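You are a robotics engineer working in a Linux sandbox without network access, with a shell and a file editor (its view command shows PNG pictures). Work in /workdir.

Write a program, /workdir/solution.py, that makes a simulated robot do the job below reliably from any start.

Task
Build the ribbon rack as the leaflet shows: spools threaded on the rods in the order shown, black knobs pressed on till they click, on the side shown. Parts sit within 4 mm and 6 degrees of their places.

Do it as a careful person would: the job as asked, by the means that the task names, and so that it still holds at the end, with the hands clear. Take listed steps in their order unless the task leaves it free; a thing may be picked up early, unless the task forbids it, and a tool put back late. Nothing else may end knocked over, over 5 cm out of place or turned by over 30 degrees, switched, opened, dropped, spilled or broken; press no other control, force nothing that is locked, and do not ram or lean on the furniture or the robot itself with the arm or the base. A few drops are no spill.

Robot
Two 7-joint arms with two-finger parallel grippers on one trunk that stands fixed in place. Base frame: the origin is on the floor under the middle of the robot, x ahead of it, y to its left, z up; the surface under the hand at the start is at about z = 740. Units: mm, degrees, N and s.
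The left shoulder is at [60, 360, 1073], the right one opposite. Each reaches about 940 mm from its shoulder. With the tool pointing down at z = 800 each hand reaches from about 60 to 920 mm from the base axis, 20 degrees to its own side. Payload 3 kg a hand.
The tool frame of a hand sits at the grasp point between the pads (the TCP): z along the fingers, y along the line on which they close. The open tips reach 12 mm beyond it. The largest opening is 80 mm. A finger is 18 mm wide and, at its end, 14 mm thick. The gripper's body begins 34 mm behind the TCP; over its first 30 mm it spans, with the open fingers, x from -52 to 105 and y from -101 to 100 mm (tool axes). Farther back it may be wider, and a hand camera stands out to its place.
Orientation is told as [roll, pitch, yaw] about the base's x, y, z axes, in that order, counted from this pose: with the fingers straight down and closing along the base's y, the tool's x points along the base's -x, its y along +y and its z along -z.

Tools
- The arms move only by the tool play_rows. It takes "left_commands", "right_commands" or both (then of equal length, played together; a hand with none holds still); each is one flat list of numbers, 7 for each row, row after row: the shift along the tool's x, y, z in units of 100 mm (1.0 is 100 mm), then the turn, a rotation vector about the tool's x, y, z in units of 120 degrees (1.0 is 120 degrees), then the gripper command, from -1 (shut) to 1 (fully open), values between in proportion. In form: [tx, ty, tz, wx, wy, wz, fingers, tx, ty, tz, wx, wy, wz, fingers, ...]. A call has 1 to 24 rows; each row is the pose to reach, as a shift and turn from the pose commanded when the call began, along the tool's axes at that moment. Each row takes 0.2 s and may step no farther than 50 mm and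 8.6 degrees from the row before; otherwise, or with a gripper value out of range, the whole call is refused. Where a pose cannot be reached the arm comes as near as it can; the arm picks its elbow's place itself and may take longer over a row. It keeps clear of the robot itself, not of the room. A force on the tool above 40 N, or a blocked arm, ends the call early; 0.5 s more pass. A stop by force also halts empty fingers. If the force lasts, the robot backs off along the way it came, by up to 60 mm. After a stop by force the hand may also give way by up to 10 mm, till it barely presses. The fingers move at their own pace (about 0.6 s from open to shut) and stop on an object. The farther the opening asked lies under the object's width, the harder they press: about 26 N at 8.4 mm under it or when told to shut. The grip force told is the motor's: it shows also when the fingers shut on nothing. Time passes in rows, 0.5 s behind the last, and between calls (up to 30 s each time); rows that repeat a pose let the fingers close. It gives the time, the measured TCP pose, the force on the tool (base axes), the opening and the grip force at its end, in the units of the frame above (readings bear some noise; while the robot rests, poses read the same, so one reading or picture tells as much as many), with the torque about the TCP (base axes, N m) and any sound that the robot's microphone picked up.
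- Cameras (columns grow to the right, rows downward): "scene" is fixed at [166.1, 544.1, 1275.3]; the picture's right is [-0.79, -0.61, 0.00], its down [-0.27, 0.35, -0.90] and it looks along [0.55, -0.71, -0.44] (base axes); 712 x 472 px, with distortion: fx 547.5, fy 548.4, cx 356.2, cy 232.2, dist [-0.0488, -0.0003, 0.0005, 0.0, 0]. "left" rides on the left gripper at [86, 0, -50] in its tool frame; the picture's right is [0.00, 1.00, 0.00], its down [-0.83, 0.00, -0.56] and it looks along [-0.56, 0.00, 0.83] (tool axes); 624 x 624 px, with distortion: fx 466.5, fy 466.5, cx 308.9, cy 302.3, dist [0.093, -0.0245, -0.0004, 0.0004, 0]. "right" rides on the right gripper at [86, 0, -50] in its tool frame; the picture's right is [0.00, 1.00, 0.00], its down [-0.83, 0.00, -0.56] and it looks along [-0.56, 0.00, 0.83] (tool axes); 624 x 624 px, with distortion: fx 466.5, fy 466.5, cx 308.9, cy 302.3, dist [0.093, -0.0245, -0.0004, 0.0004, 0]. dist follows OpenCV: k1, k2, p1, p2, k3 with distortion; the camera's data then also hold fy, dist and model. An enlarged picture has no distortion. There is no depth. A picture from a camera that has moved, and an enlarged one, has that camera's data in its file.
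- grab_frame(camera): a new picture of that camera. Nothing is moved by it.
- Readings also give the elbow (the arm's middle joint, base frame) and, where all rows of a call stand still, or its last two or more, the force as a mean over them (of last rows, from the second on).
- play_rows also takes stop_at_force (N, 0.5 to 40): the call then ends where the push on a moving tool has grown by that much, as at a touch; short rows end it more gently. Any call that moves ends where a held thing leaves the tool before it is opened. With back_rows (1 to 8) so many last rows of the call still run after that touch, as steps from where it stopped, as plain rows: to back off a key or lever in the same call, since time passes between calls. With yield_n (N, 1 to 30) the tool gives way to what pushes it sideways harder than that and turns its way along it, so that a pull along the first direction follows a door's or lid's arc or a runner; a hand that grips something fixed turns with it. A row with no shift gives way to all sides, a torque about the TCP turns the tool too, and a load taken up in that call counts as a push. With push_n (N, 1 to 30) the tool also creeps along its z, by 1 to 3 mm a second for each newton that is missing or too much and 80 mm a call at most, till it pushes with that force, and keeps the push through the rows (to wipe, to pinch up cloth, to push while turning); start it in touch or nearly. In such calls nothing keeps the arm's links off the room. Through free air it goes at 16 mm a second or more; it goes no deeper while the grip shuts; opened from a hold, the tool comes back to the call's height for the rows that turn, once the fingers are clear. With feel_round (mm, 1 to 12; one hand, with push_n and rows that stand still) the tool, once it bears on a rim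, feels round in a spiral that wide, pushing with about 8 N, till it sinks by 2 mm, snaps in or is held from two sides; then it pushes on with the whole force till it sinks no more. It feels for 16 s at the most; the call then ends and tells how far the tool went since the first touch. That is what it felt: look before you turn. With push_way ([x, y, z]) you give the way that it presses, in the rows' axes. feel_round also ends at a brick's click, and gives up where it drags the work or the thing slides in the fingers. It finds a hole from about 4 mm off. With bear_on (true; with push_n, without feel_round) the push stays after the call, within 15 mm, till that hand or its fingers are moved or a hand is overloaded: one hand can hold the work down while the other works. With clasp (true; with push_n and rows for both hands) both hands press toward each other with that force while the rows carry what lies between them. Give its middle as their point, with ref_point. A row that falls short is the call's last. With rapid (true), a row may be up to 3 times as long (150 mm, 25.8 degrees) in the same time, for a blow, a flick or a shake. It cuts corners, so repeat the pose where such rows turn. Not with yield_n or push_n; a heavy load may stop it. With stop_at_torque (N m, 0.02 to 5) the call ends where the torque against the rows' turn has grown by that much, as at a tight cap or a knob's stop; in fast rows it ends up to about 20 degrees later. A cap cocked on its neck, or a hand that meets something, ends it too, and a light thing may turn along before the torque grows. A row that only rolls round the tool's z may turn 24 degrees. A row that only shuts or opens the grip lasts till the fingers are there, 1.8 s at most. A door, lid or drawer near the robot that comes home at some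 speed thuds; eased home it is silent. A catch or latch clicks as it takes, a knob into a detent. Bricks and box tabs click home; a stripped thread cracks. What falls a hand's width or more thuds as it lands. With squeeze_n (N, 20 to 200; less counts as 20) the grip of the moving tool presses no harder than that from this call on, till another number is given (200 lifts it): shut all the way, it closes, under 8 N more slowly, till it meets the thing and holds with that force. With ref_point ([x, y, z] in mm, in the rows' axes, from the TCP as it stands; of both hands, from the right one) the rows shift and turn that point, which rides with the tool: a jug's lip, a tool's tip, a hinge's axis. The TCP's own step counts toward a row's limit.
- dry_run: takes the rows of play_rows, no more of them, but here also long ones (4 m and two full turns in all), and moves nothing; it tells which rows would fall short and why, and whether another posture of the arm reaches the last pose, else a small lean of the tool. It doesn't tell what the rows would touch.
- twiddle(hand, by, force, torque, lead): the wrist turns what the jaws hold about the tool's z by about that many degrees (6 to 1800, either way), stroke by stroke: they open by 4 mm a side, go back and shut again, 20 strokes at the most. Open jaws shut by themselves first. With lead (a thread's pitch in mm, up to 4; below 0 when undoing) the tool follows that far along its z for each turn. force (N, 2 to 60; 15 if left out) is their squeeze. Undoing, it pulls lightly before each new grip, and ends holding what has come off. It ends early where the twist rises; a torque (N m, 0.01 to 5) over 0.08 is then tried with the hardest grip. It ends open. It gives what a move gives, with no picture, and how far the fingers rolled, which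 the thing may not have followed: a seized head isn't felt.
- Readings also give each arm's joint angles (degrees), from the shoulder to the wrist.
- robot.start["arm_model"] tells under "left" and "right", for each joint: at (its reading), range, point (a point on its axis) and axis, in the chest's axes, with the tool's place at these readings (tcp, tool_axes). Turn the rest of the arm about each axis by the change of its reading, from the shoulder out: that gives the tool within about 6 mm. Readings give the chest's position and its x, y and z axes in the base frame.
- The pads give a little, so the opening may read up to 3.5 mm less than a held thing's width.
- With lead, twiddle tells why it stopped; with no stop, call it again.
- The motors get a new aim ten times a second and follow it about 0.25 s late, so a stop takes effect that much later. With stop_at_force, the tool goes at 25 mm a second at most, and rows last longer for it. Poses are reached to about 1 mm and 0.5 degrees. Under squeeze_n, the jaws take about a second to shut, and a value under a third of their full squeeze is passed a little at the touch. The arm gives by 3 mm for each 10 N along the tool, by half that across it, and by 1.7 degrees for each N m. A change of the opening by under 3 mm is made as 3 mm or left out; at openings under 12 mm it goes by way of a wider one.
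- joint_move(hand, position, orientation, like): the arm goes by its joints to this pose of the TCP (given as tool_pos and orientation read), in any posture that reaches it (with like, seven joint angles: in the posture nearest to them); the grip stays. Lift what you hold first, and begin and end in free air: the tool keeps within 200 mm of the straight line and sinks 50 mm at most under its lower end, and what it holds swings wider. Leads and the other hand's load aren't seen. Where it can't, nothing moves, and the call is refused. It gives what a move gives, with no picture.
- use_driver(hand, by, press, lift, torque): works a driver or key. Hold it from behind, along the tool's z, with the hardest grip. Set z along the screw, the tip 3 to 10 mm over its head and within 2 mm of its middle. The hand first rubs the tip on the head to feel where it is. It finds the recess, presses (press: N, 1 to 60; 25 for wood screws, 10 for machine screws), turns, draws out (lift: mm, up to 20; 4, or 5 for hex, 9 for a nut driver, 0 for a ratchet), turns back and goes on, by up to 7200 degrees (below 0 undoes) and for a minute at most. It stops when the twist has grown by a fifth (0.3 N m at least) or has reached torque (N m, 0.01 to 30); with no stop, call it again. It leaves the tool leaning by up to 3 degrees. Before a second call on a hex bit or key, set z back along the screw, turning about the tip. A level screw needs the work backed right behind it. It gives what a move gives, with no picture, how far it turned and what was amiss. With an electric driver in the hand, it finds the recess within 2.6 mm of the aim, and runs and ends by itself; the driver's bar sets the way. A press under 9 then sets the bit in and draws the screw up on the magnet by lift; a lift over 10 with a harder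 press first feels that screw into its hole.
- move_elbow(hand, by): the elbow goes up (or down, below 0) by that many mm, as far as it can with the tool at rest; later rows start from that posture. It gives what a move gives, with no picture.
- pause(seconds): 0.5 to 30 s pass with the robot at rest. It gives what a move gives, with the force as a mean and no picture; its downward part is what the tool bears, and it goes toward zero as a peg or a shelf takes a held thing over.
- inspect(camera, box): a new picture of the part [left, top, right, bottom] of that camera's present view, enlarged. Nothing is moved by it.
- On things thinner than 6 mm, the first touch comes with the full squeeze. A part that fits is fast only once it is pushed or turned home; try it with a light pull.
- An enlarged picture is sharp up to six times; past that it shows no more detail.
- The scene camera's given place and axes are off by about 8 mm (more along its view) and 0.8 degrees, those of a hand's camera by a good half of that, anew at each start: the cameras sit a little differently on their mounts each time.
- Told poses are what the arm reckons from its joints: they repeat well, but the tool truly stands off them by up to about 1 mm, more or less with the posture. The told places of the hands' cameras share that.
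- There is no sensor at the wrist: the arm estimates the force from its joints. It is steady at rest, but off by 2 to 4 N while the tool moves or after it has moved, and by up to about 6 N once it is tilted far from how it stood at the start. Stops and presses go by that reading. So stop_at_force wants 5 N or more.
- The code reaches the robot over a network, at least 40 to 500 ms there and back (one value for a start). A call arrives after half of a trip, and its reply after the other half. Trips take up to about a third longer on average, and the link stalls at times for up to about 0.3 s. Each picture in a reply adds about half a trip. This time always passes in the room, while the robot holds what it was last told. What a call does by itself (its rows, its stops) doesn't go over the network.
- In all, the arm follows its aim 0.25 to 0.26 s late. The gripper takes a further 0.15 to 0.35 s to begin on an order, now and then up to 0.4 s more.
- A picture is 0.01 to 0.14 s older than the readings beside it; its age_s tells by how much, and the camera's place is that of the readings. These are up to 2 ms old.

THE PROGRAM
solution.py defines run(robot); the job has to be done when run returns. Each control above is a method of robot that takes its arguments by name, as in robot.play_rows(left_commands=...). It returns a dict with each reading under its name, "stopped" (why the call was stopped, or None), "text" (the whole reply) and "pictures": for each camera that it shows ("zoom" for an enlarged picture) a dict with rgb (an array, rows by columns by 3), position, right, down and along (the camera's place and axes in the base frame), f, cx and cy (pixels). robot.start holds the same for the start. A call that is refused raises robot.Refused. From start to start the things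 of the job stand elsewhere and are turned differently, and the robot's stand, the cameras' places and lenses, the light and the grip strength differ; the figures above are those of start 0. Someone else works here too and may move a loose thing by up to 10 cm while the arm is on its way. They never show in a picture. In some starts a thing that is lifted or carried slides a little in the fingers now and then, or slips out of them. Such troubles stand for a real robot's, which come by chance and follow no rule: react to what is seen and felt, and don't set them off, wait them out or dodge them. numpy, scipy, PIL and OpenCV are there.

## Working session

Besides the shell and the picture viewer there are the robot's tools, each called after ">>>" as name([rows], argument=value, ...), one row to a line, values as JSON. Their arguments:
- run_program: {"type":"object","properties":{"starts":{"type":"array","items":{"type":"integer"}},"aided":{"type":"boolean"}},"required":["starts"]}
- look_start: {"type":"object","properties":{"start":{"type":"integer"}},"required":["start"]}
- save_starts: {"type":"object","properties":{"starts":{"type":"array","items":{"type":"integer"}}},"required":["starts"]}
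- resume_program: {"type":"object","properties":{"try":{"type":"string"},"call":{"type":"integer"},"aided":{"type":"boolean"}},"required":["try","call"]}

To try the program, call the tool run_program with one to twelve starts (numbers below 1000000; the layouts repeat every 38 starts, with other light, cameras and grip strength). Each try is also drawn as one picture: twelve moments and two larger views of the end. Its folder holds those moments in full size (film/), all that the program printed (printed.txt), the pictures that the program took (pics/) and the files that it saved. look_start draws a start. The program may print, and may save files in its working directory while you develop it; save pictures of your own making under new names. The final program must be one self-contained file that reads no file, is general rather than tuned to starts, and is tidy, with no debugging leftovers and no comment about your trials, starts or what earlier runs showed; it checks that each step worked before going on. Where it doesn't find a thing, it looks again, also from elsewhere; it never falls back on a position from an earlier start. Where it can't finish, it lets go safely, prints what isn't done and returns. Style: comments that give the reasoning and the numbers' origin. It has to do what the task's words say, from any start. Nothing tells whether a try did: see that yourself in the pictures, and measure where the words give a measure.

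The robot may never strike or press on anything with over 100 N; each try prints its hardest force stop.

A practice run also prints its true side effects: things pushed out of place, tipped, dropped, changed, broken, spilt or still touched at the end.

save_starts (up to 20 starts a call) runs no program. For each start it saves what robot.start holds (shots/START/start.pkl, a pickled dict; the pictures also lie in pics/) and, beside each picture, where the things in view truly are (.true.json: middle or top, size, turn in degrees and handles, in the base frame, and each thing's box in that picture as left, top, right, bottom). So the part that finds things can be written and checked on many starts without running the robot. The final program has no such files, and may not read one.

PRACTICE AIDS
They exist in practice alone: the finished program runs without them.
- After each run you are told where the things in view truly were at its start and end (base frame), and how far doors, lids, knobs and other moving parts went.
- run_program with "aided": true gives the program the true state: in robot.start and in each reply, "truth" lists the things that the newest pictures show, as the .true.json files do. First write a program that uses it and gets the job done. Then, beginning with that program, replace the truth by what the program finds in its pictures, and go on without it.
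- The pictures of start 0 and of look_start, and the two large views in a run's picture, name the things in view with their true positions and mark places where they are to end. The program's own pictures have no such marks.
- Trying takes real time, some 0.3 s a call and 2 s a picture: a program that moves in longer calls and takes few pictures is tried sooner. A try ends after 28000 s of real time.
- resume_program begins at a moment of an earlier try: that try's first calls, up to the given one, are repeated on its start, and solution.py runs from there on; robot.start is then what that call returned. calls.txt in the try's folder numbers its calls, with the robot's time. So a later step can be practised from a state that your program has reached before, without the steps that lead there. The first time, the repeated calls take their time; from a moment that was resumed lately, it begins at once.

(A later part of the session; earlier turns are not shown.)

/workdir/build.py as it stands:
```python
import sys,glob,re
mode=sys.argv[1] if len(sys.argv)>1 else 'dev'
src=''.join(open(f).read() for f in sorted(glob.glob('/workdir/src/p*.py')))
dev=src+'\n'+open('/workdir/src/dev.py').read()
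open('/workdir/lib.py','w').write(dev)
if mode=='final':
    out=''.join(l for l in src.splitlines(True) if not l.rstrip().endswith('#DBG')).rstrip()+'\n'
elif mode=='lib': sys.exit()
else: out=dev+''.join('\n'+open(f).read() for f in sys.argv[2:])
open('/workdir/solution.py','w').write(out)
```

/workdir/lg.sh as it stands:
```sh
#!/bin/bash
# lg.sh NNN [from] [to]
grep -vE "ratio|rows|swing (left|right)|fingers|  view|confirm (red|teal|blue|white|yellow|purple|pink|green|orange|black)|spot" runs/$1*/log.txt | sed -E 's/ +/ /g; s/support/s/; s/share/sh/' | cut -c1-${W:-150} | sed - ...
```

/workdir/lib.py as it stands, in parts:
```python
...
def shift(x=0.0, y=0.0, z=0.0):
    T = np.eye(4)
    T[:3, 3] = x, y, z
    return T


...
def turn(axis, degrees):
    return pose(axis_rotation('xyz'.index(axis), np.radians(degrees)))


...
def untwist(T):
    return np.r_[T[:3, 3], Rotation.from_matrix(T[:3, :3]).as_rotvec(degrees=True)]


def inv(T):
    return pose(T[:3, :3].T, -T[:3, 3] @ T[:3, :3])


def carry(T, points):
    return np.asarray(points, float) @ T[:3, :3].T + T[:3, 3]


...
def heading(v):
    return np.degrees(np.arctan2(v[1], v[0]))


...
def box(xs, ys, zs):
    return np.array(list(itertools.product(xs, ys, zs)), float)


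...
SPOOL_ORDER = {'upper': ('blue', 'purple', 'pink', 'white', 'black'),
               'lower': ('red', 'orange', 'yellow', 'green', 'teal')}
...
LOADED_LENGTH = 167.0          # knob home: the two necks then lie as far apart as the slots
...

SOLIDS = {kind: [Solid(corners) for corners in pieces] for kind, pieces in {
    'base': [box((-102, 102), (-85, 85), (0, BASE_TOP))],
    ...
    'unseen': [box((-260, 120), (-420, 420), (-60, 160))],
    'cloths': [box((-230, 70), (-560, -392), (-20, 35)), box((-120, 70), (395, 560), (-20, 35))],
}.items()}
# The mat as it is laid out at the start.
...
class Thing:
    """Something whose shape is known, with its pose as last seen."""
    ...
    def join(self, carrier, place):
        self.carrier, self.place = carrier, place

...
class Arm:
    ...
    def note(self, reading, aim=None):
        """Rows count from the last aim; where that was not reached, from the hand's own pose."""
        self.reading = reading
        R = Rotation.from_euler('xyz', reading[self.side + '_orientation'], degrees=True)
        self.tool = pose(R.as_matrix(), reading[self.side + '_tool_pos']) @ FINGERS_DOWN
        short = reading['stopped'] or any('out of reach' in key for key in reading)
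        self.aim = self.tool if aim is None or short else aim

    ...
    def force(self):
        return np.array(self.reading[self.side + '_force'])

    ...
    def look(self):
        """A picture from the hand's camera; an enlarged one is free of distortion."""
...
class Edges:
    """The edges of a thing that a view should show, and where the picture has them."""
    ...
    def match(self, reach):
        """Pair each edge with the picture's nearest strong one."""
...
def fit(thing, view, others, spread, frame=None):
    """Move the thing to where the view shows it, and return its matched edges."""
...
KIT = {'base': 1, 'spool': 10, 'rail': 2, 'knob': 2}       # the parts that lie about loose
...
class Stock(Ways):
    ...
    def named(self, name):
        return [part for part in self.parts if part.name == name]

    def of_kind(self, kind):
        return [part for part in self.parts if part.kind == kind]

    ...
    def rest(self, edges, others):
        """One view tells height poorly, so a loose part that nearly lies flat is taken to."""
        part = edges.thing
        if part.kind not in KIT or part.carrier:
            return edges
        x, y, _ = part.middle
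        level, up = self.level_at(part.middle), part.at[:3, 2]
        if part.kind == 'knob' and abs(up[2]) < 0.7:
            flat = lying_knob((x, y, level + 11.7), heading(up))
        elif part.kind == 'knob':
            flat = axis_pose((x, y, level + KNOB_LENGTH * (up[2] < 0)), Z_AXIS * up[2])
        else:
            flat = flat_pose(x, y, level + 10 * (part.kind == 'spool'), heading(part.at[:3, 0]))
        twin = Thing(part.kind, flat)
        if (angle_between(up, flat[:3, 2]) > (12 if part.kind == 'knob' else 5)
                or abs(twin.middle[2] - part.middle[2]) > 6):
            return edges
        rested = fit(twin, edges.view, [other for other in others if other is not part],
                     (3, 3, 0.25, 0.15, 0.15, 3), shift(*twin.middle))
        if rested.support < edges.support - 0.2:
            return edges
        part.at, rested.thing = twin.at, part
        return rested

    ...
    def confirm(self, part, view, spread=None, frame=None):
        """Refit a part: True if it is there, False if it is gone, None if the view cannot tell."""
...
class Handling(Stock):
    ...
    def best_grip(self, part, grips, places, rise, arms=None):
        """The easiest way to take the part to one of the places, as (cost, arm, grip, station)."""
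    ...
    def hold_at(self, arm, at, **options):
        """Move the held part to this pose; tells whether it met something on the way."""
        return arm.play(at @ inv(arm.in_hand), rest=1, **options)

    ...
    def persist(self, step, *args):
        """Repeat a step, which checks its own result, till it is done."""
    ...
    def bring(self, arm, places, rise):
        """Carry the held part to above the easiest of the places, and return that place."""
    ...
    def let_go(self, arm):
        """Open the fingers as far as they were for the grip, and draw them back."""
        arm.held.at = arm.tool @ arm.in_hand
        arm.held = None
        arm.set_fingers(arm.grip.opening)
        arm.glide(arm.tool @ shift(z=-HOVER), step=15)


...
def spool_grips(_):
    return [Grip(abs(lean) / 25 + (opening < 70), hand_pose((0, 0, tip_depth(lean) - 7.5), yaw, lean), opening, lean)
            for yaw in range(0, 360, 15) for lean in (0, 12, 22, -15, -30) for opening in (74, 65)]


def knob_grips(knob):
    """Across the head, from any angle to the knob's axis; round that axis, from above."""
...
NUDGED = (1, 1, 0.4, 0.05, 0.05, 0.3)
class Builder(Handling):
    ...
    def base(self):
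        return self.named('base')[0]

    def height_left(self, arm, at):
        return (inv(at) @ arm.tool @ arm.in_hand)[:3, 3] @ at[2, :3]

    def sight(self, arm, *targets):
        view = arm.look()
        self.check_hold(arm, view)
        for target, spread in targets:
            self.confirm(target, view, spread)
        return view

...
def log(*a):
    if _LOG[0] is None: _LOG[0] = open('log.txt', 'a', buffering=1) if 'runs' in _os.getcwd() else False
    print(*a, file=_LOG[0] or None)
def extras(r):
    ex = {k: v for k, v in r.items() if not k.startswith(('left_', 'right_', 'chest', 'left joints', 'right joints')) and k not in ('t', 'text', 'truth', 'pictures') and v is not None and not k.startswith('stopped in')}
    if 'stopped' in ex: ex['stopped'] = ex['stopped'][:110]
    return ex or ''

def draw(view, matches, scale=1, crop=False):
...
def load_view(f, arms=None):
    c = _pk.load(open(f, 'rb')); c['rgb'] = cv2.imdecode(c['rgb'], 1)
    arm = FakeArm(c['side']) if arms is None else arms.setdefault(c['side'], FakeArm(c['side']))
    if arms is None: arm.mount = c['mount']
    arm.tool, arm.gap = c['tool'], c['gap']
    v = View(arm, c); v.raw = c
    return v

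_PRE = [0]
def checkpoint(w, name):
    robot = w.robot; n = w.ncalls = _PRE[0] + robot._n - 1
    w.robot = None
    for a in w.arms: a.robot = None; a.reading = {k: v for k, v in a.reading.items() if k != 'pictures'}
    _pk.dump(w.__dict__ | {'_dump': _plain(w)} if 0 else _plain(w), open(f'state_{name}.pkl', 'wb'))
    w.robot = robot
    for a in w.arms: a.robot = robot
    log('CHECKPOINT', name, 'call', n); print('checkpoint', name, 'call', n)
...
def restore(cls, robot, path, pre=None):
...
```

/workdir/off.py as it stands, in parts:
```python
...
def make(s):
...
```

View /workdir/v/a.png

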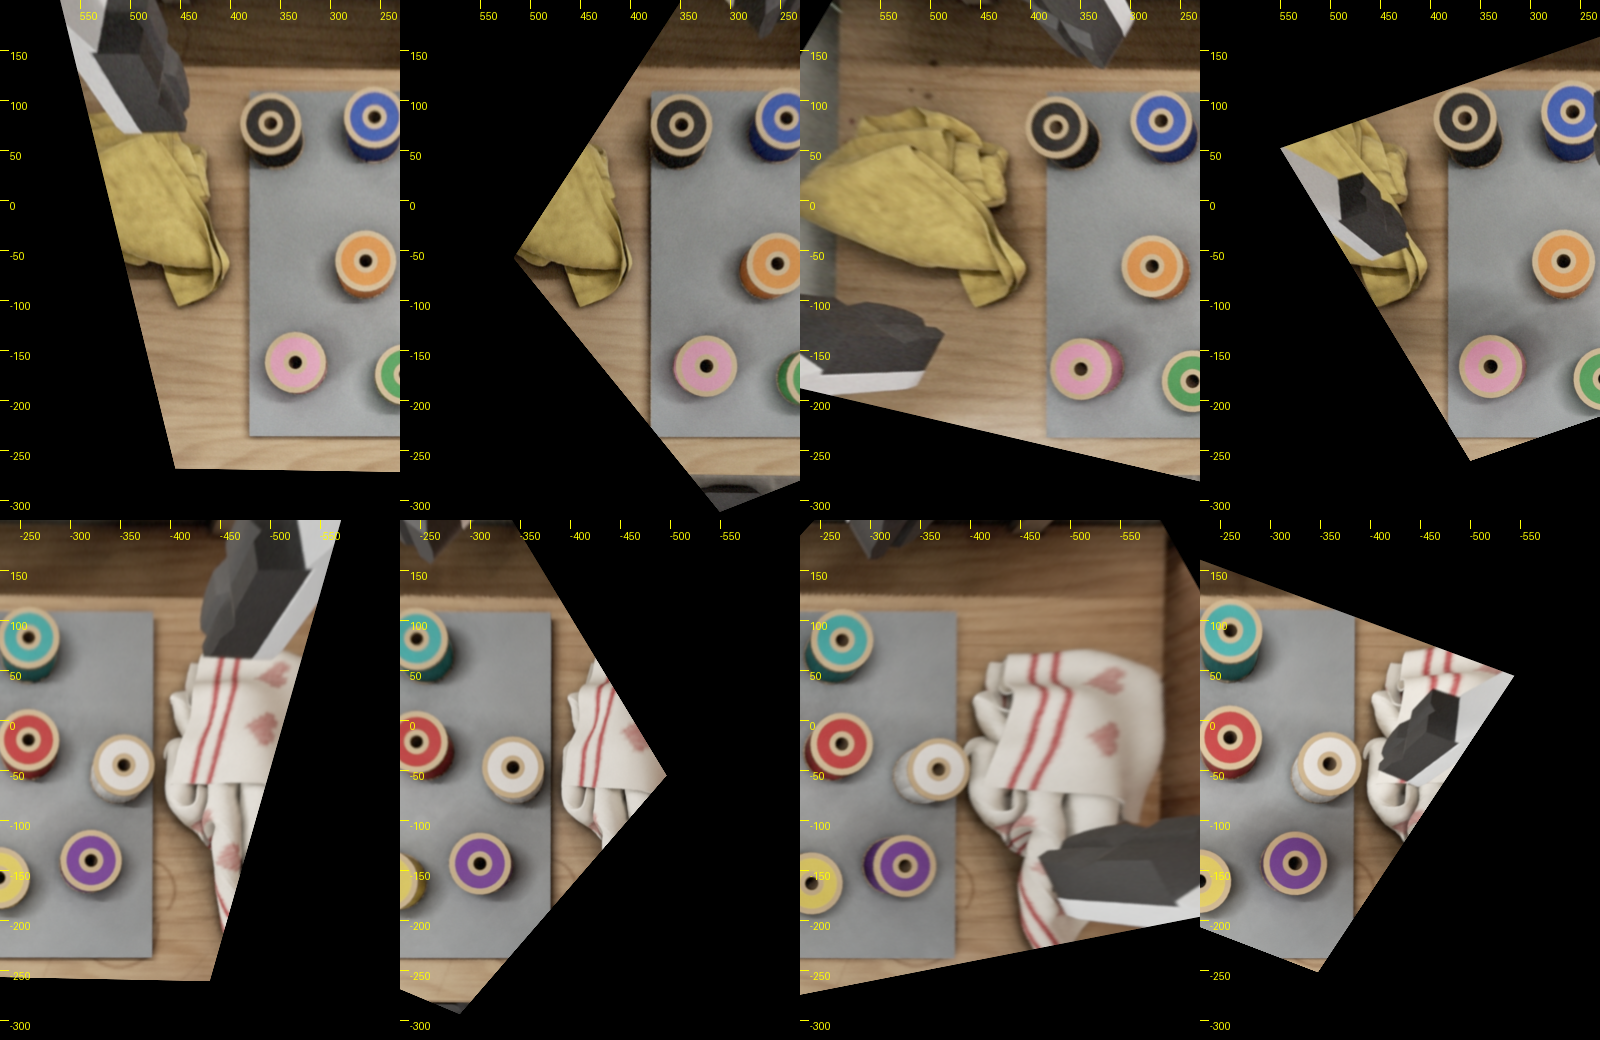

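```bash
cd /workdir && cat > /tmp/a.py <<'E'
import sys,glob,pickle; sys.path.insert(0,'/workdir')
from lib import *
import off
from PIL import Image,ImageDraw
ims=[]
for s in range(0,38):
    w=off.make(s); M=w.mat.at; st=w.robot.start
    c=st['pictures']['scene']
    X,Y=np.meshgrid(np.arange(160,-300,-3.0),np.arange(600,-600,-3.0),indexing='ij')
    P=carry(M,np.dstack([X,Y,0*X]).reshape(-1,3))
    R=np.array([c['right'],c['down'],c['along']]); L=(P-c['position'])@R.T
    px=cv2.projectPoints(L,np.zeros(3),np.zeros(3),np.array([[c['f'],0,c['cx']],[0,c.get('fy',c['f']),c['cy']],[0,0,1]]),np.array(c.get('dist',[0]*5),float))[0].reshape(*X.shape,2)
    im=cv2.remap(np.asarray(c['rgb']),np.float32(px),None,cv2.INTER_LINEAR)
    im=Image.fromarray(np.uint8((im/255)**.7*255)); d=ImageDraw.Draw(im); d.text((2,2),str(s),fill='yellow')
    ims.append(np.array(im))
ims=ims[:24]
Image.fromarray(np.vstack([np.hstack(ims[i:i+4]) for i in range(0,len(ims),4)])).save('/workdir/v/a.png')
E
python3 /tmp/a.py
```

```text
(no output)
```

View /workdir/v/a.png

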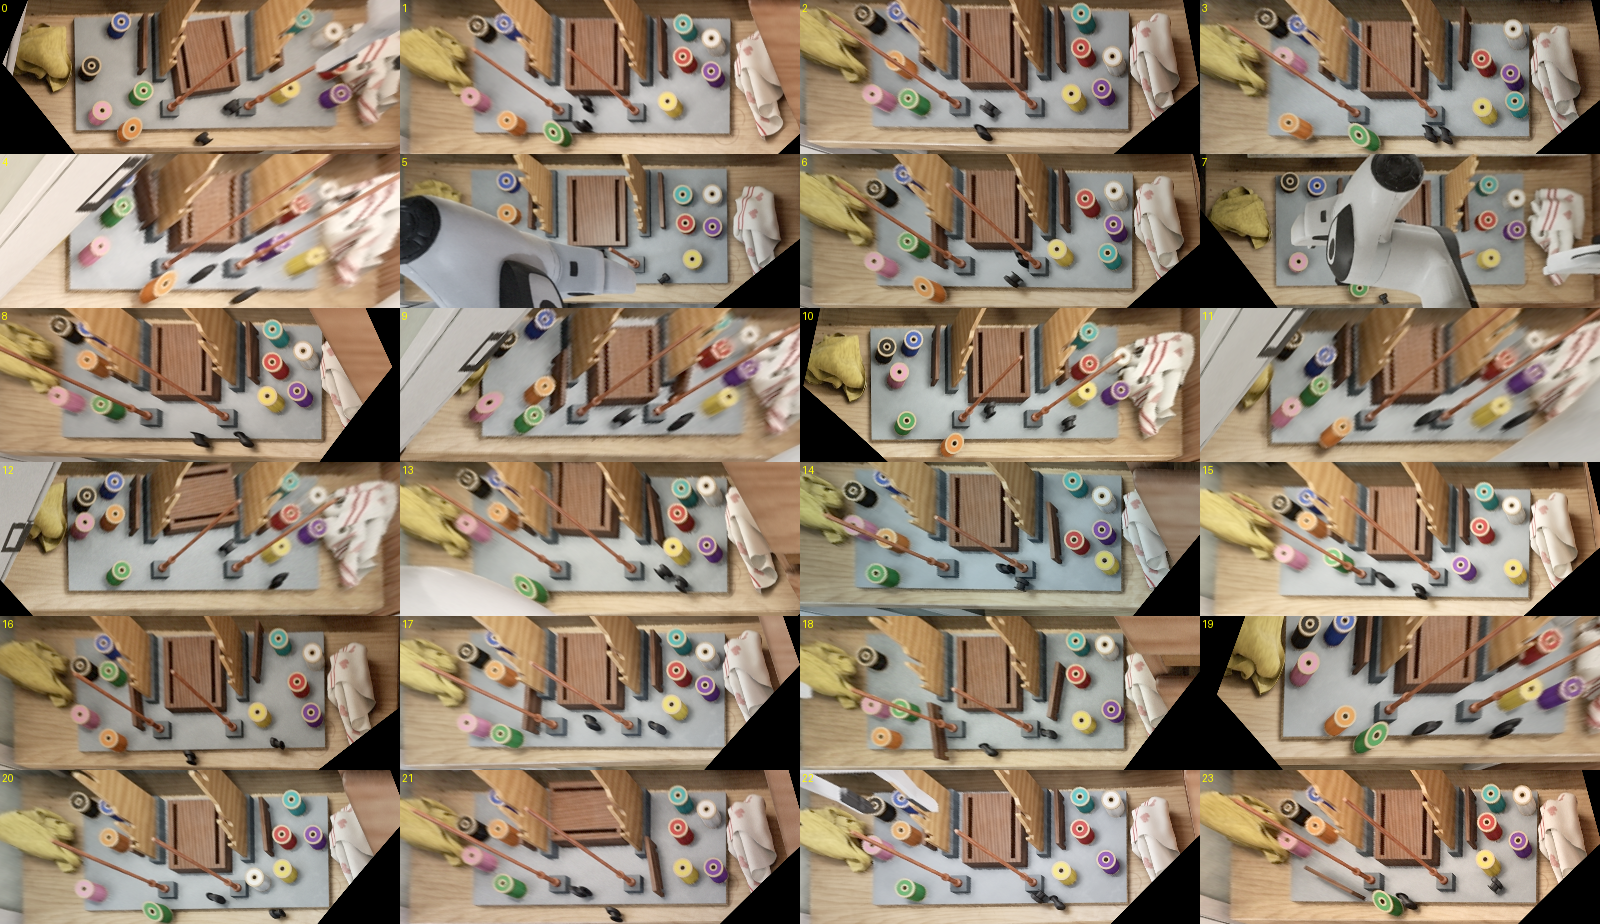

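```bash
cd /workdir && grep -nE "view v0(1[0-9]|2[0-6])|confirm base|RAIL" runs/021_start2/log.txt | sed -E 's/ +/ /g' | cut -c1-110 | sed -n 1,40p; cat > /tmp/a.py <<'E'
import sys,glob; sys.path.insert(0,'/workdir')
from lib import *
from PIL import Image,ImageDraw
w=restore(Builder,None,'/workdir/runs/015_start2/state_sides.pkl',81)
w.parts=[p for p in w.parts if p.kind in('base','side','rod')]
B=w.base.at
print(B[:3,3],heading(B[:3,0]),[untwist(s.place) for s in w.named('side')])
ims=[]
for n in (13,14):
    v=load_view(f'/workdir/runs/021_start2/v{n:03d}.pkl')
    rail=Thing('rail',v.tool@v.raw['held'][2])
    w.base.at=B
    e0=Edges(v,w.base,w.parts+[rail]); e0.match(2); ims.append(np.array(draw(v,[e0],1)))
    e=fit(w.base,v,w.parts+[rail],NUDGED)
    print(n,len(e.points),untwist(inv(B)@w.base.at))
    er=fit(rail,v,[],(1,1,.1,.1,.1,.5))
    ims.append(np.array(draw(v,[e,er],1)))
Image.fromarray(np.hstack(ims[2:])).resize((1660,830),Image.BICUBIC).save('/workdir/v/a.png')
E
python3 /tmp/a.py
```

```text
76: view v010 call 115 seen-aim [ 0.11 -0.35 -0.51] [-0.25 -0.05 0.08]
83: view v011 call 117 seen-aim [ 0.21 -0.35 0.37] [-0.21 -0.01 -0.04]
88: view v012 call 121 seen-aim [-0.31 -0.5 -0.64] [-0.06 -0.02 -0.04]
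93: view v013 call 125 seen-aim [ 0.29 -1.05 0.63] [-0.13 -0.01 -0.09]
95: confirm base support 1.0 share 0.05 True moved [ 1.4 1.2 -0.4 -0.1 0.1 -0.6] at [740.8 -41.9 758. ]
97: view v014 call 127 seen-aim [ 0.02 -0.1 0.06] [-0.14 0.17 -0.13]
99: confirm base support 1.0 share 0.05 True moved [ 1.4 1.2 -0.4 -0.1 0.1 -0.5] at [740.7 -41.9 758. ]
102:RAIL left 0 6.872974684776582
104: view v015 call 131 seen-aim [ 0.45 -1.46 -0.41] [ 0.67 -0.03 0.47]
106: confirm base support 1.0 share 0.06 True moved [ 1.5 0.9 -0.4 -0.1 0.1 -0.7] at [740.9 -42.2 758. ]
109:RAIL left 2.5 5.470988913535154
111: view v016 call 135 seen-aim [-0.52 -1.03 -0.56] [ 0.15 -0.08 0.07]
113: confirm base support 0.99 share 0.05 True moved [ 1.4 1.5 -0.4 -0.1 0.1 -0.7] at [740.7 -41.6 758. ]
116:RAIL left -2.5 5.456402821417881
118: view v017 call 139 seen-aim [-0.41 -1.2 -0.04] [-0.05 -0.02 -0.08]
120: confirm base support 1.0 share 0.06 True moved [ 1.2 1.9 -0.4 -0.1 0.1 -0.5] at [740.6 -41.1 758. ]
123:RAIL left 5 5.5021482961362995
125: view v018 call 143 seen-aim [-1.26 -0.51 -0.52] [-0.09 -0.01 -0.15]
127: confirm base support 1.0 share 0.05 True moved [ 1. 1.3 -0.4 -0.1 0.1 -0.6] at [740.4 -41.8 758. ]
130:RAIL left -5 5.5146547702842375
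135: view v019 call 150 seen-aim [-0.14 0.45 0.31] [ 0.03 0. -0.01]
136: confirm base support 0.77 share 0.17 True moved [-0.3 -1.2 -0.4 -0.1 0.1 -0.3] at [739.1 -44.3 758. ]
145: view v020 call 154 seen-aim [ 0.03 0.19 -0.22] [-0.06 -0.12 0.07]
152: view v021 call 156 seen-aim [ 0.13 -0.11 0.21] [-0.17 0.19 -0.06]
159: view v022 call 160 seen-aim [ 0.15 -0.55 -0.27] [-0.02 0.07 0.06]
162: view v023 call 162 seen-aim [-0.45 0.07 0.42] [-0.08 -0.16 0.21]
164: confirm base support 0.39 share 0.04 False moved [-0.1 0.3 -0.2 -0. -0. -0.3] at [739. -44. 757.8]
166: view v024 call 164 seen-aim [-0.67 -0.17 0.14] [-0.08 -0.17 0.24]
168: confirm base support 0.57 share 0.0 True moved [-0.1 -0.1 -0.2 0. 0. -0.4] at [739.1 -44.4 757.8]
171:RAIL left 0 -0.029401021500891324
176: view v025 call 171 seen-aim [-0.13 0.01 0.13] [-0.03 0.02 0.12]
177: confirm base support 0.81 share 0.19 True moved [-0.2 0. 0.3 -0. -0. 0.6] at [738.9 -44.3 758. ]
187: view v026 call 177 seen-aim [-0.26 0.49 -0.19] [-0. -0.13 0.14]
202: confirm base support 0.88 share 0.27 True moved [ 0.7 0.3 -0.1 0.2 -0. -0. ] at [739.5 -44.1 758. ]
206: confirm base support 0.8 share 0.23 True moved [ 0. 0.1 -0.1 -0. -0. -0. ] at [739.6 -43.9 757.9]
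209:RAIL left 0 0.727593296692788
214: confirm base support 0.88 share 0.48 True moved [-0.2 -0.4 -0.1 -0.2 0.1 0.1] at [739.4 -44.3 757.8]
[739.39 -43.09 749.44] 1.0323913460668088 [array([ 0.  , 62.25,  4.  ,  0.  ,  0.  ,  0.  ]), array([  0.  , -62.25,   4.  ,   0.  ,   0.  ,   0.  ])]
13 187 [ 1.61 -0.07  0.89  0.07  0.05 -0.36]
14 167 [ 1.67 -0.11  0.8   0.06  0.06 -0.37]
```

View /workdir/v/a.png

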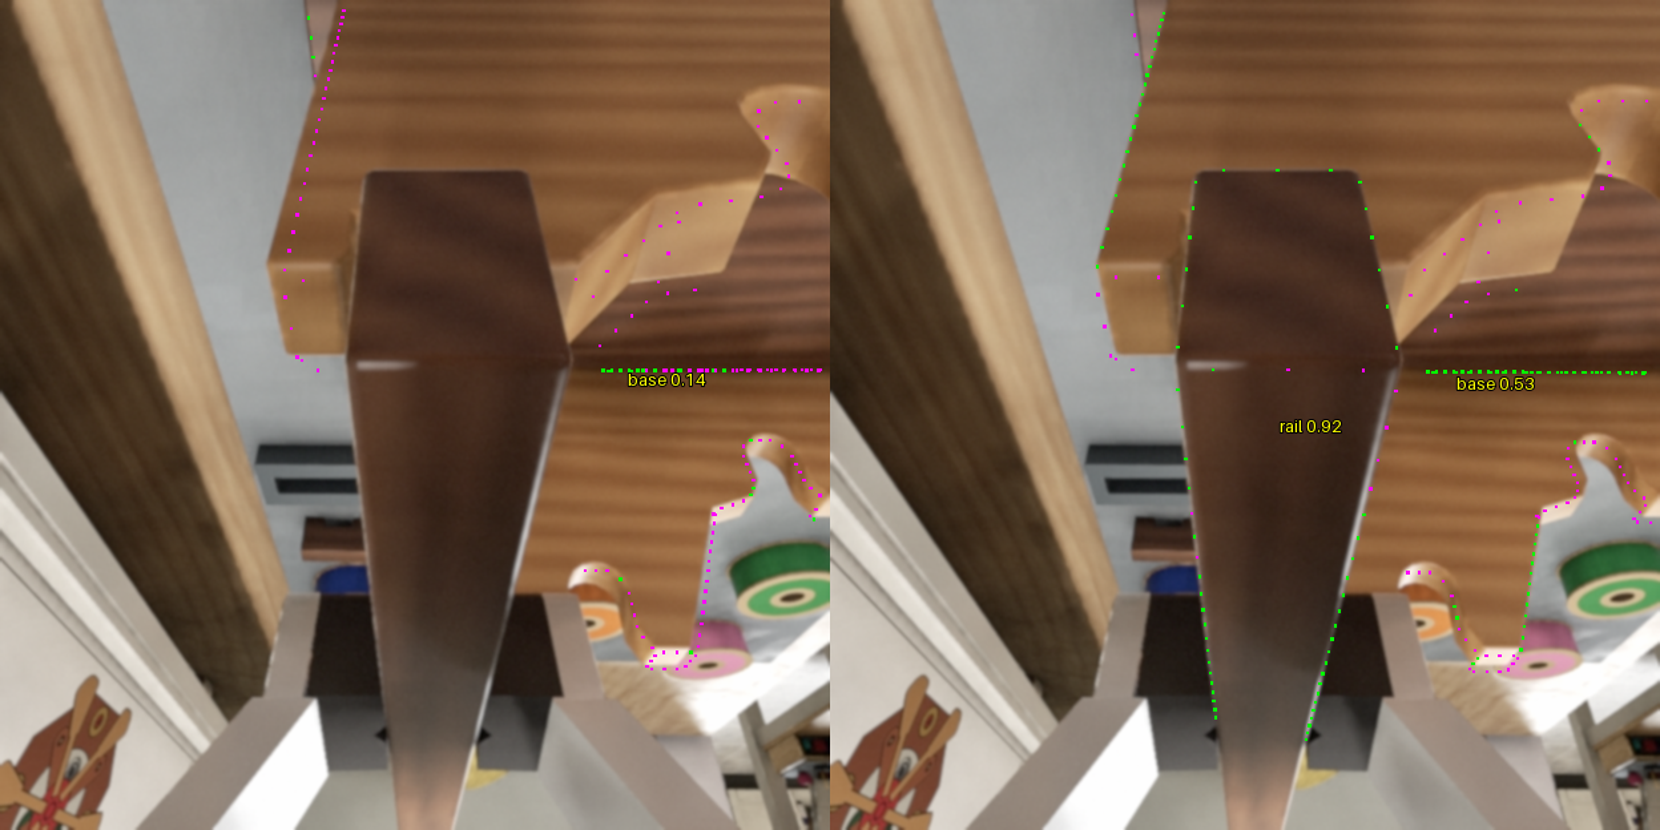

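```bash
cd /workdir && tail -3 runs/021_start2/calls.txt | cut -c1-150; grep -A3 -E "SPOOL left" runs/021_start2/log.txt | head -0; awk '/SPOOL left/{f=7} f&&f--' runs/021_start2/log.txt | grep -E "confirm|fingers" | sed -E 's/ +/ /g' | cut -c1-170
python3 - <<'E'
import re
p='/workdir/src/p2_kit.py'; s=open(p).read()
s=s.replace("""    'cloths': [box((-230, 70), (-560, -392), (-20, 35)), box((-120, 70), (395, 560), (-20, 35))],
""","""    'cloths': [heap((-105, 452), (-65, 402), (50, 422), (90, 490), (75, 560), (-40, 600)),
               heap((-95, -390), (-30, -387), (25, -397), (62, -415), (72, -450), (40, -570),
                    (-230, -570), (-230, -440))],
""")
s=s.replace('''SOLIDS = {kind:''','''def heap(*outline):
    """A crumpled cloth beside the mat: low at its hem, higher within."""
    middle = np.mean(outline, 0)
    return [(*(middle + (corner - middle) * size), z) for corner in outline
            for size, z in ((1, -20), (1, 8), (0.75, 35))]


SOLIDS = {kind:''',1)
open(p,'w').write(s)
p='/workdir/src/p6_stock.py'; s=open(p).read()
s=s.replace("if part.kind not in KIT or part.carrier:\n            return edges","if part.kind not in KIT or part.carrier or part.kind == 'base':\n            return edges")
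open(p,'w').write(s)
E
cat > x7.py <<'E'
def run(robot):
    w=restore(Builder,robot,'/workdir/runs/021_start2/state_rails.pkl'); _PRE[0]=271
    for a in w.arms: a.note(robot.start); a.asked_gap=a.gap
    rod=w.of_kind('rod')[0]
    for k,c in enumerate(SPOOL_ORDER['upper'][:4]): w.named(c)[0].join(rod,shift(z=42+20*k))
    w.persist(w.thread,'black',rod,4)
    checkpoint(w,'spools')
    def places():
        return [(0, rod.at @ shift(z=LOADED_LENGTH) @ turn('z', yaw) @ turn('x', 180)) for yaw in range(0, 360, 30)]
    arm = w.persist(w.fetch,'knob', knob_grips, places(), 35)
    place = inv(rod.at) @ w.bring(arm, places(), 35)
    w.sight(arm, (rod, (1.5, 1.5, 0.7, 0.5, 0.5, 0.01)))
    w.hold_at(arm, rod.at @ shift(z=17) @ place, step=15)
    w.sight(arm, (rod, (1, 1, 0.7, 0.3, 0.3, 0.01)))
    w.hold_at(arm, rod.at @ shift(z=14) @ place, step=15)
    checkpoint(w,'knob_hover')
    for z in np.arange(12,-11,-1.5):
        st=w.hold_at(arm, rod.at @ shift(z=z) @ place, step=1)
        log('KNOB',z,round(w.height_left(arm, rod.at @ place),1),arm.force,extras(arm.reading))
        if z in (9,3): w.sight(arm)
        if st or arm.force[2]>28: break
    log(arm.reading['text'])
    w.sight(arm)
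    knob=arm.held
    w.let_go(arm); knob.join(rod,place)
    w.confirm(knob, arm.look(), (1, 1, 3, 1, 1, 0.01))
    checkpoint(w,'knob')
E
python3 build.py dev x7.py; python3 - <<'E'
import sys; sys.path.insert(0,'/workdir')
from lib import *
w=restore(Builder,None,'/workdir/runs/021_start2/state_rails.pkl')
rod=w.of_kind('rod')[0]
b=w.named('black')[0]
pl=[(0, rod.at @ shift(z=123) @ turn('z', yaw)) for yaw in range(0, 360, 30)]
c,a,g,s=w.best_grip(b,spool_grips(b),pl,78); print(c,a and a.side,g and g.family)
for k,c in enumerate(SPOOL_ORDER['upper']): w.named(c)[0].join(rod,shift(z=42+20*k))
pl=[(0, rod.at @ shift(z=LOADED_LENGTH) @ turn('z', yaw) @ turn('x', 180)) for yaw in range(0, 360, 30)]
for k in w.named('knob'):
    c,a,g,s=w.best_grip(k,knob_grips(k),pl,35); print(c,a and a.side,g and g.family)
E
```

```text
269 541.1 s play_rows
270 543.1 s play_rows
271 543.4 s inspect
 fingers left 74 -> 73.6 grip 0.0 F [ 0. -0.5 0.1] {'stops so far': '1, the hardest at 40 N'}
 confirm blue support 0.91 share 0.88 True moved [-0.7 0.4 -0.6 0.1 0.2 -0. ] at [608.3 65.2 790.5]
 fingers right 74 -> 74.0 grip 0.0 F [ 0.3 0.4 -0.1] {'stops so far': '1, the hardest at 40 N'}
 confirm purple support 0.88 share 0.88 True moved [ 0.4 -0.3 -0.2 0. -0. -0. ] at [609. 64.6 810.6]
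 fingers left 74 -> 74.0 grip 0.1 F [0. 0.1 0.8] {'stops so far': '1, the hardest at 40 N'}
 confirm pink support 0.93 share 0.88 True moved [-0.3 0.1 -0.3 -0.1 -0. 0. ] at [609. 64.7 830.5]
 fingers right 74 -> 73.6 grip 0.0 F [-2.3 -0.1 0.2] {'stops so far': '1, the hardest at 40 N'}
 confirm white support 0.97 share 0.89 True moved [-1.5 0.5 -0.3 -0.2 -0.4 -0. ] at [607.1 65.5 850.2]
1.9535193216006204 left 12
inf None None
3.3279896341535498 left -90
```

>>> resume_program(try="021_start2", call=271, aided=true)

```text
start 2: the program ran to its end; ended at 631 s after 59 calls; force stops 1, the hardest at 40 N; side effects: none; picture: runs/022_start2/film.png
truly, at the start (base frame, mm): ribbon rack base middle [765.0, -43.0, 758.0], turned -89.0 degrees; notched rack side middle [788.0, 95.0, 811.0], turned -89.0 degrees; cross rail middle [793.0, 147.0, 759.0], turned -1.0 degrees; ribbon rod middle [609.0, 65.0, 822.0], turned -89.0 degrees; small red ribbon spool middle [760.0, -301.0, 759.0], turned -89.0 degrees; small orange ribbon spool middle [715.0, 222.0, 759.0], turned 9.0 degrees; small yellow ribbon spool middle [633.0, -276.0, 759.0], turned 94.0 degrees; small green ribbon spool middle [610.0, 184.0, 759.0], turned 49.0 degrees; small teal ribbon spool middle [854.0, -300.0, 759.0], turned -89.0 degrees; notched rack side middle [792.0, -181.0, 811.0], turned -89.0 degrees; cross rail middle [797.0, -233.0, 759.0], turned 3.0 degrees; ribbon rod middle [611.0, -155.0, 822.0], turned -89.0 degrees; small blue ribbon spool middle [848.0, 216.0, 759.0], turned -89.0 degrees; small purple ribbon spool middle [650.0, -360.0, 759.0], turned 175.0 degrees; small pink ribbon spool middle [620.0, 286.0, 759.0], turned 92.0 degrees; small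 white ribbon spool middle [738.0, -389.0, 759.0], turned 124.0 degrees
truly, at the end (base frame, mm): ribbon rack base middle [739.0, -44.0, 758.0], turned -89.0 degrees; notched rack side middle [739.0, 19.0, 815.0], turned -89.0 degrees; cross rail middle [664.0, -46.0, 794.0], turned -89.0 degrees; ribbon rod middle [609.0, 65.0, 822.0], turned -89.0 degrees; small red ribbon spool middle [760.0, -301.0, 759.0], turned -89.0 degrees; small orange ribbon spool middle [715.0, 222.0, 759.0], turned 9.0 degrees; small yellow ribbon spool middle [633.0, -276.0, 759.0], turned 94.0 degrees; small green ribbon spool middle [610.0, 184.0, 759.0], turned 49.0 degrees; small teal ribbon spool middle [854.0, -300.0, 759.0], turned -89.0 degrees; notched rack side middle [741.0, -106.0, 815.0], turned -89.0 degrees; cross rail middle [816.0, -43.0, 874.0], turned 91.0 degrees; ribbon rod middle [611.0, -155.0, 822.0], turned -89.0 degrees; small blue ribbon spool middle [745.0, 152.0, 759.0], turned 130.0 degrees; small purple ribbon spool middle [610.0, 64.0, 790.0], turned 86.0 degrees; small pink ribbon spool middle [610.0, 65.0, 810.0], turned 97.0 degrees; small white ribbon spool middle [610.0, 64.0, 830.0], turned 34.0 degrees
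checkpoint spools call 290
checkpoint knob_hover call 308
checkpoint knob call 330
```

```bash
cd /workdir && W=200 ./lg.sh 022 1 70; grep -E "confirm (blue|black|purple|white)" runs/022_start2/log.txt | sed -E 's/ +/ /g' | cut -c1-150 | head; sed -n '195,215p' runs/022_start2/calls.txt | tr '\n' ';'; echo; sed -n '195,215p' runs/021_start2/calls.txt | tr '\n' ';'
```

```text
costs [np.float64(2.4)]
pick black left grip 12 [ 0. 0. 6. 0. 168. 0.] 74 t 541.6
 hold black s 0.94 sh 0.95 moved [ 0.02 -0.28 0.19 -0.08 0. 0.02]
 hold black s 0.92 sh 0.95 moved [ 0.14 -0.02 -0.1 -0.02 0.05 0. ]
 confirm rod s 0.8 sh 0.28 True moved [-0.1 -0.2 -0.2 0. -0. 0. ] at [609.1 64.8 821.8]
SPOOL left 0.11793558800906459 None
CHECKPOINT spools call 290
costs [np.float64(3.34), inf]
pick knob left grip -90 [ 0. 6. 8. 69. 69. -69.] 32 t 575.6
 confirm knob s 0.91 sh 1.0 True moved [-0.5 2. -0.5 5.3 -0.4 -0.2] at [535.4 -1.4 751.6]
 confirm knob s 0.82 sh 1.0 True moved [ 1.4 2.9 0.2 6.2 2.5 -0.5] at [596.7 -29.4 760.6]
 confirm knob s 0.92 sh 1.0 True moved [-0.1 0. -0.1 0. 0.1 -0. ] at [535.4 -1.5 751.6]
 hold knob s 0.88 sh 0.67 moved [ 0.05 -0.13 0.05 0.01 -1.02 -0.01]
 hold knob s 0.92 sh 0.71 moved [-2.31 0.07 2.91 -0. 0.43 -0.13]
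 confirm rod s 0.68 sh 0.11 True moved [-0. 0.2 0.1 -0. 0. 0. ] at [609. 65.1 821.9]
 hold knob s 0.9 sh 0.71 moved [-0.33 0.01 0.29 0. -0.27 -0.08]
 confirm rod s 0.0 sh 0.0 False moved [0. 0. 0. 0. 0. 0.] at [609.1 64.8 821.8]
CHECKPOINT knob_hover call 308
KNOB 12.0 11.9 [1. 0.7 0.6] {'stops so far': '1, the hardest at 40 N'}
KNOB 10.5 10.9 [0.9 0.9 0.3] {'stops so far': '1, the hardest at 40 N'}
KNOB 9.0 9.3 [0.8 1.2 0.3] {'stops so far': '1, the hardest at 40 N'}
 hold knob s 0.88 sh 0.71 moved [-0.16 0. 0.3 -0. -0.47 0. ]
KNOB 7.5 7.4 [ 0.9 1.5 -0.6] {'stops so far': '1, the hardest at 40 N'}
KNOB 6.0 6.3 [ 0.7 1.7 -0.4] {'stops so far': '1, the hardest at 40 N'}
KNOB 4.5 4.9 [ 0.7 1.6 -0.2] {'stops so far': '1, the hardest at 40 N'}
KNOB 3.0 3.4 [ 0.5 1.6 -0.3] {'stops so far': '1, the hardest at 40 N'}
 hold knob s 0.9 sh 0.71 moved [-0.09 -0.01 0.13 -0. -0.14 0.05]
KNOB 1.5 1.4 [ 0.3 1.7 -0.2] {'stops so far': '1, the hardest at 40 N'}
KNOB 0.0 0.5 [0.5 2. 1.1] {'stops so far': '1, the hardest at 40 N'}
KNOB -1.5 0.2 [0.5 2.1 5.2] {'stops so far': '1, the hardest at 40 N'}
KNOB -3.0 0.1 [0.4 2.3 7.8] {'stops so far': '1, the hardest at 40 N'}
KNOB -4.5 -0.1 [ 0.1 1.2 10.1] {'stops so far': '1, the hardest at 40 N'}
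KNOB -6.0 -1.2 [-0.4 2. 12.7] {'heard': 'snap', 'stops so far': '1, the hardest at 40 N'}
KNOB -7.5 -1.3 [-0.2 1.9 14.8] {'stops so far': '1, the hardest at 40 N'}
KNOB -9.0 -1.8 [-0.6 1.5 17.7] {'stops so far': '1, the hardest at 40 N'}
KNOB -10.5 -2.9 [-0.7 1.3 18.1] {'stops so far': '1, the hardest at 40 N'}
t: 626.2
left_tool_pos: [614.0, 72.2, 907.5]
left_orientation: [-166.5, 87.9, -105.8]
left_force: [-0.7, 1.3, 18.1]
left_wrist_torque: [-0.19, 0.35, 0.3]
left_finger_gap: 22.6
left_grasp_force: 38.0
left_joint angles: [-4.9, 52.9, 16.0, 88.0, 64.8, 98.0, 41.1]
left_elbow: [361.1, 363.1, 1200.1]
right_tool_pos: [450.1, -461.7, 1030.1]
right_orientation: [0.1, -0.1, 0.0]
right_force: [-1.0, -0.5, -1.0]
right_wrist_torque: [-0.16, 0.04, -0.26]
right_finger_gap: 74.0
right_grasp_force: 0.1
right_joint angles: [-15.9, -22.3, 1.2, 148.4, 0.7, 53.9, -15.1]
right_elbow: [19.0, -346.0, 1397.1]
left joints allow a turn about the tool's z of: [280.0, -80.0]
chest position: [-0.5, 0.2, 1073.1]
chest axes: [[1.0, 0.0, 0.0004], [0.0, 1.0, 0.0], [-0.0004, 0.0, 1.0]]
stops so far: 1, the hardest at 40 N
 hold knob s 0.86 sh 0.71 moved [ 1.98 0.08 0.69 0. -1.48 -0.17]
 confirm knob s 0.95 sh 1.0 True moved [-0.3 -1. 0.3 0. -0. 0. ] at [608.8 63.7 899.5]
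CHECKPOINT knob call 330
 confirm black support 0.89 share 1.0 True moved [-0.9 -0.3 0.6 -0.2 0.5 -0. ] at [840.4 311.4 759. ]
 confirm black support 0.88 share 1.0 True moved [-0. -0.2 0.1 -0. -0. 0. ] at [840.4 311.3 759.1]
 confirm black support 0.33 share 0.92 False moved [-0. 0. -0.4 -0.6 -1.6 -0. ] at [609. 64.8 870.4]
195 406.5 s inspect;196 407.1 s grab_frame;197 409.9 s play_rows;198 412.2 s joint_move;199 413.6 s joint_move;200 413.9 s inspect;201 416.5 s play_rows;202 416.8 s inspect;203 419.6 s play_rows;204 421.5 s play_rows;205 423.0 s play_rows;206 423.2 s inspect;207 427.2 s joint_move;208 429.0 s joint_move;209 429.3 s inspect;210 431.1 s play_rows;211 434.5 s play_rows;212 436.3 s play_rows;213 438.3 s play_rows;214 438.6 s inspect;215 441.9 s joint_move;
195 406.5 s inspect;196 407.1 s grab_frame;197 409.9 s play_rows;198 412.2 s joint_move;199 413.6 s joint_move;200 413.9 s inspect;201 416.5 s play_rows;202 416.8 s inspect;203 419.6 s play_rows;204 421.5 s play_rows;205 423.0 s play_rows;206 423.2 s inspect;207 427.2 s joint_move;208 430.6 s joint_move;209 430.9 s inspect;210 432.7 s play_rows;211 436.1 s play_rows;212 437.5 s play_rows;213 439.5 s play_rows;214 439.8 s inspect;215 443.9 s joint_move;
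```

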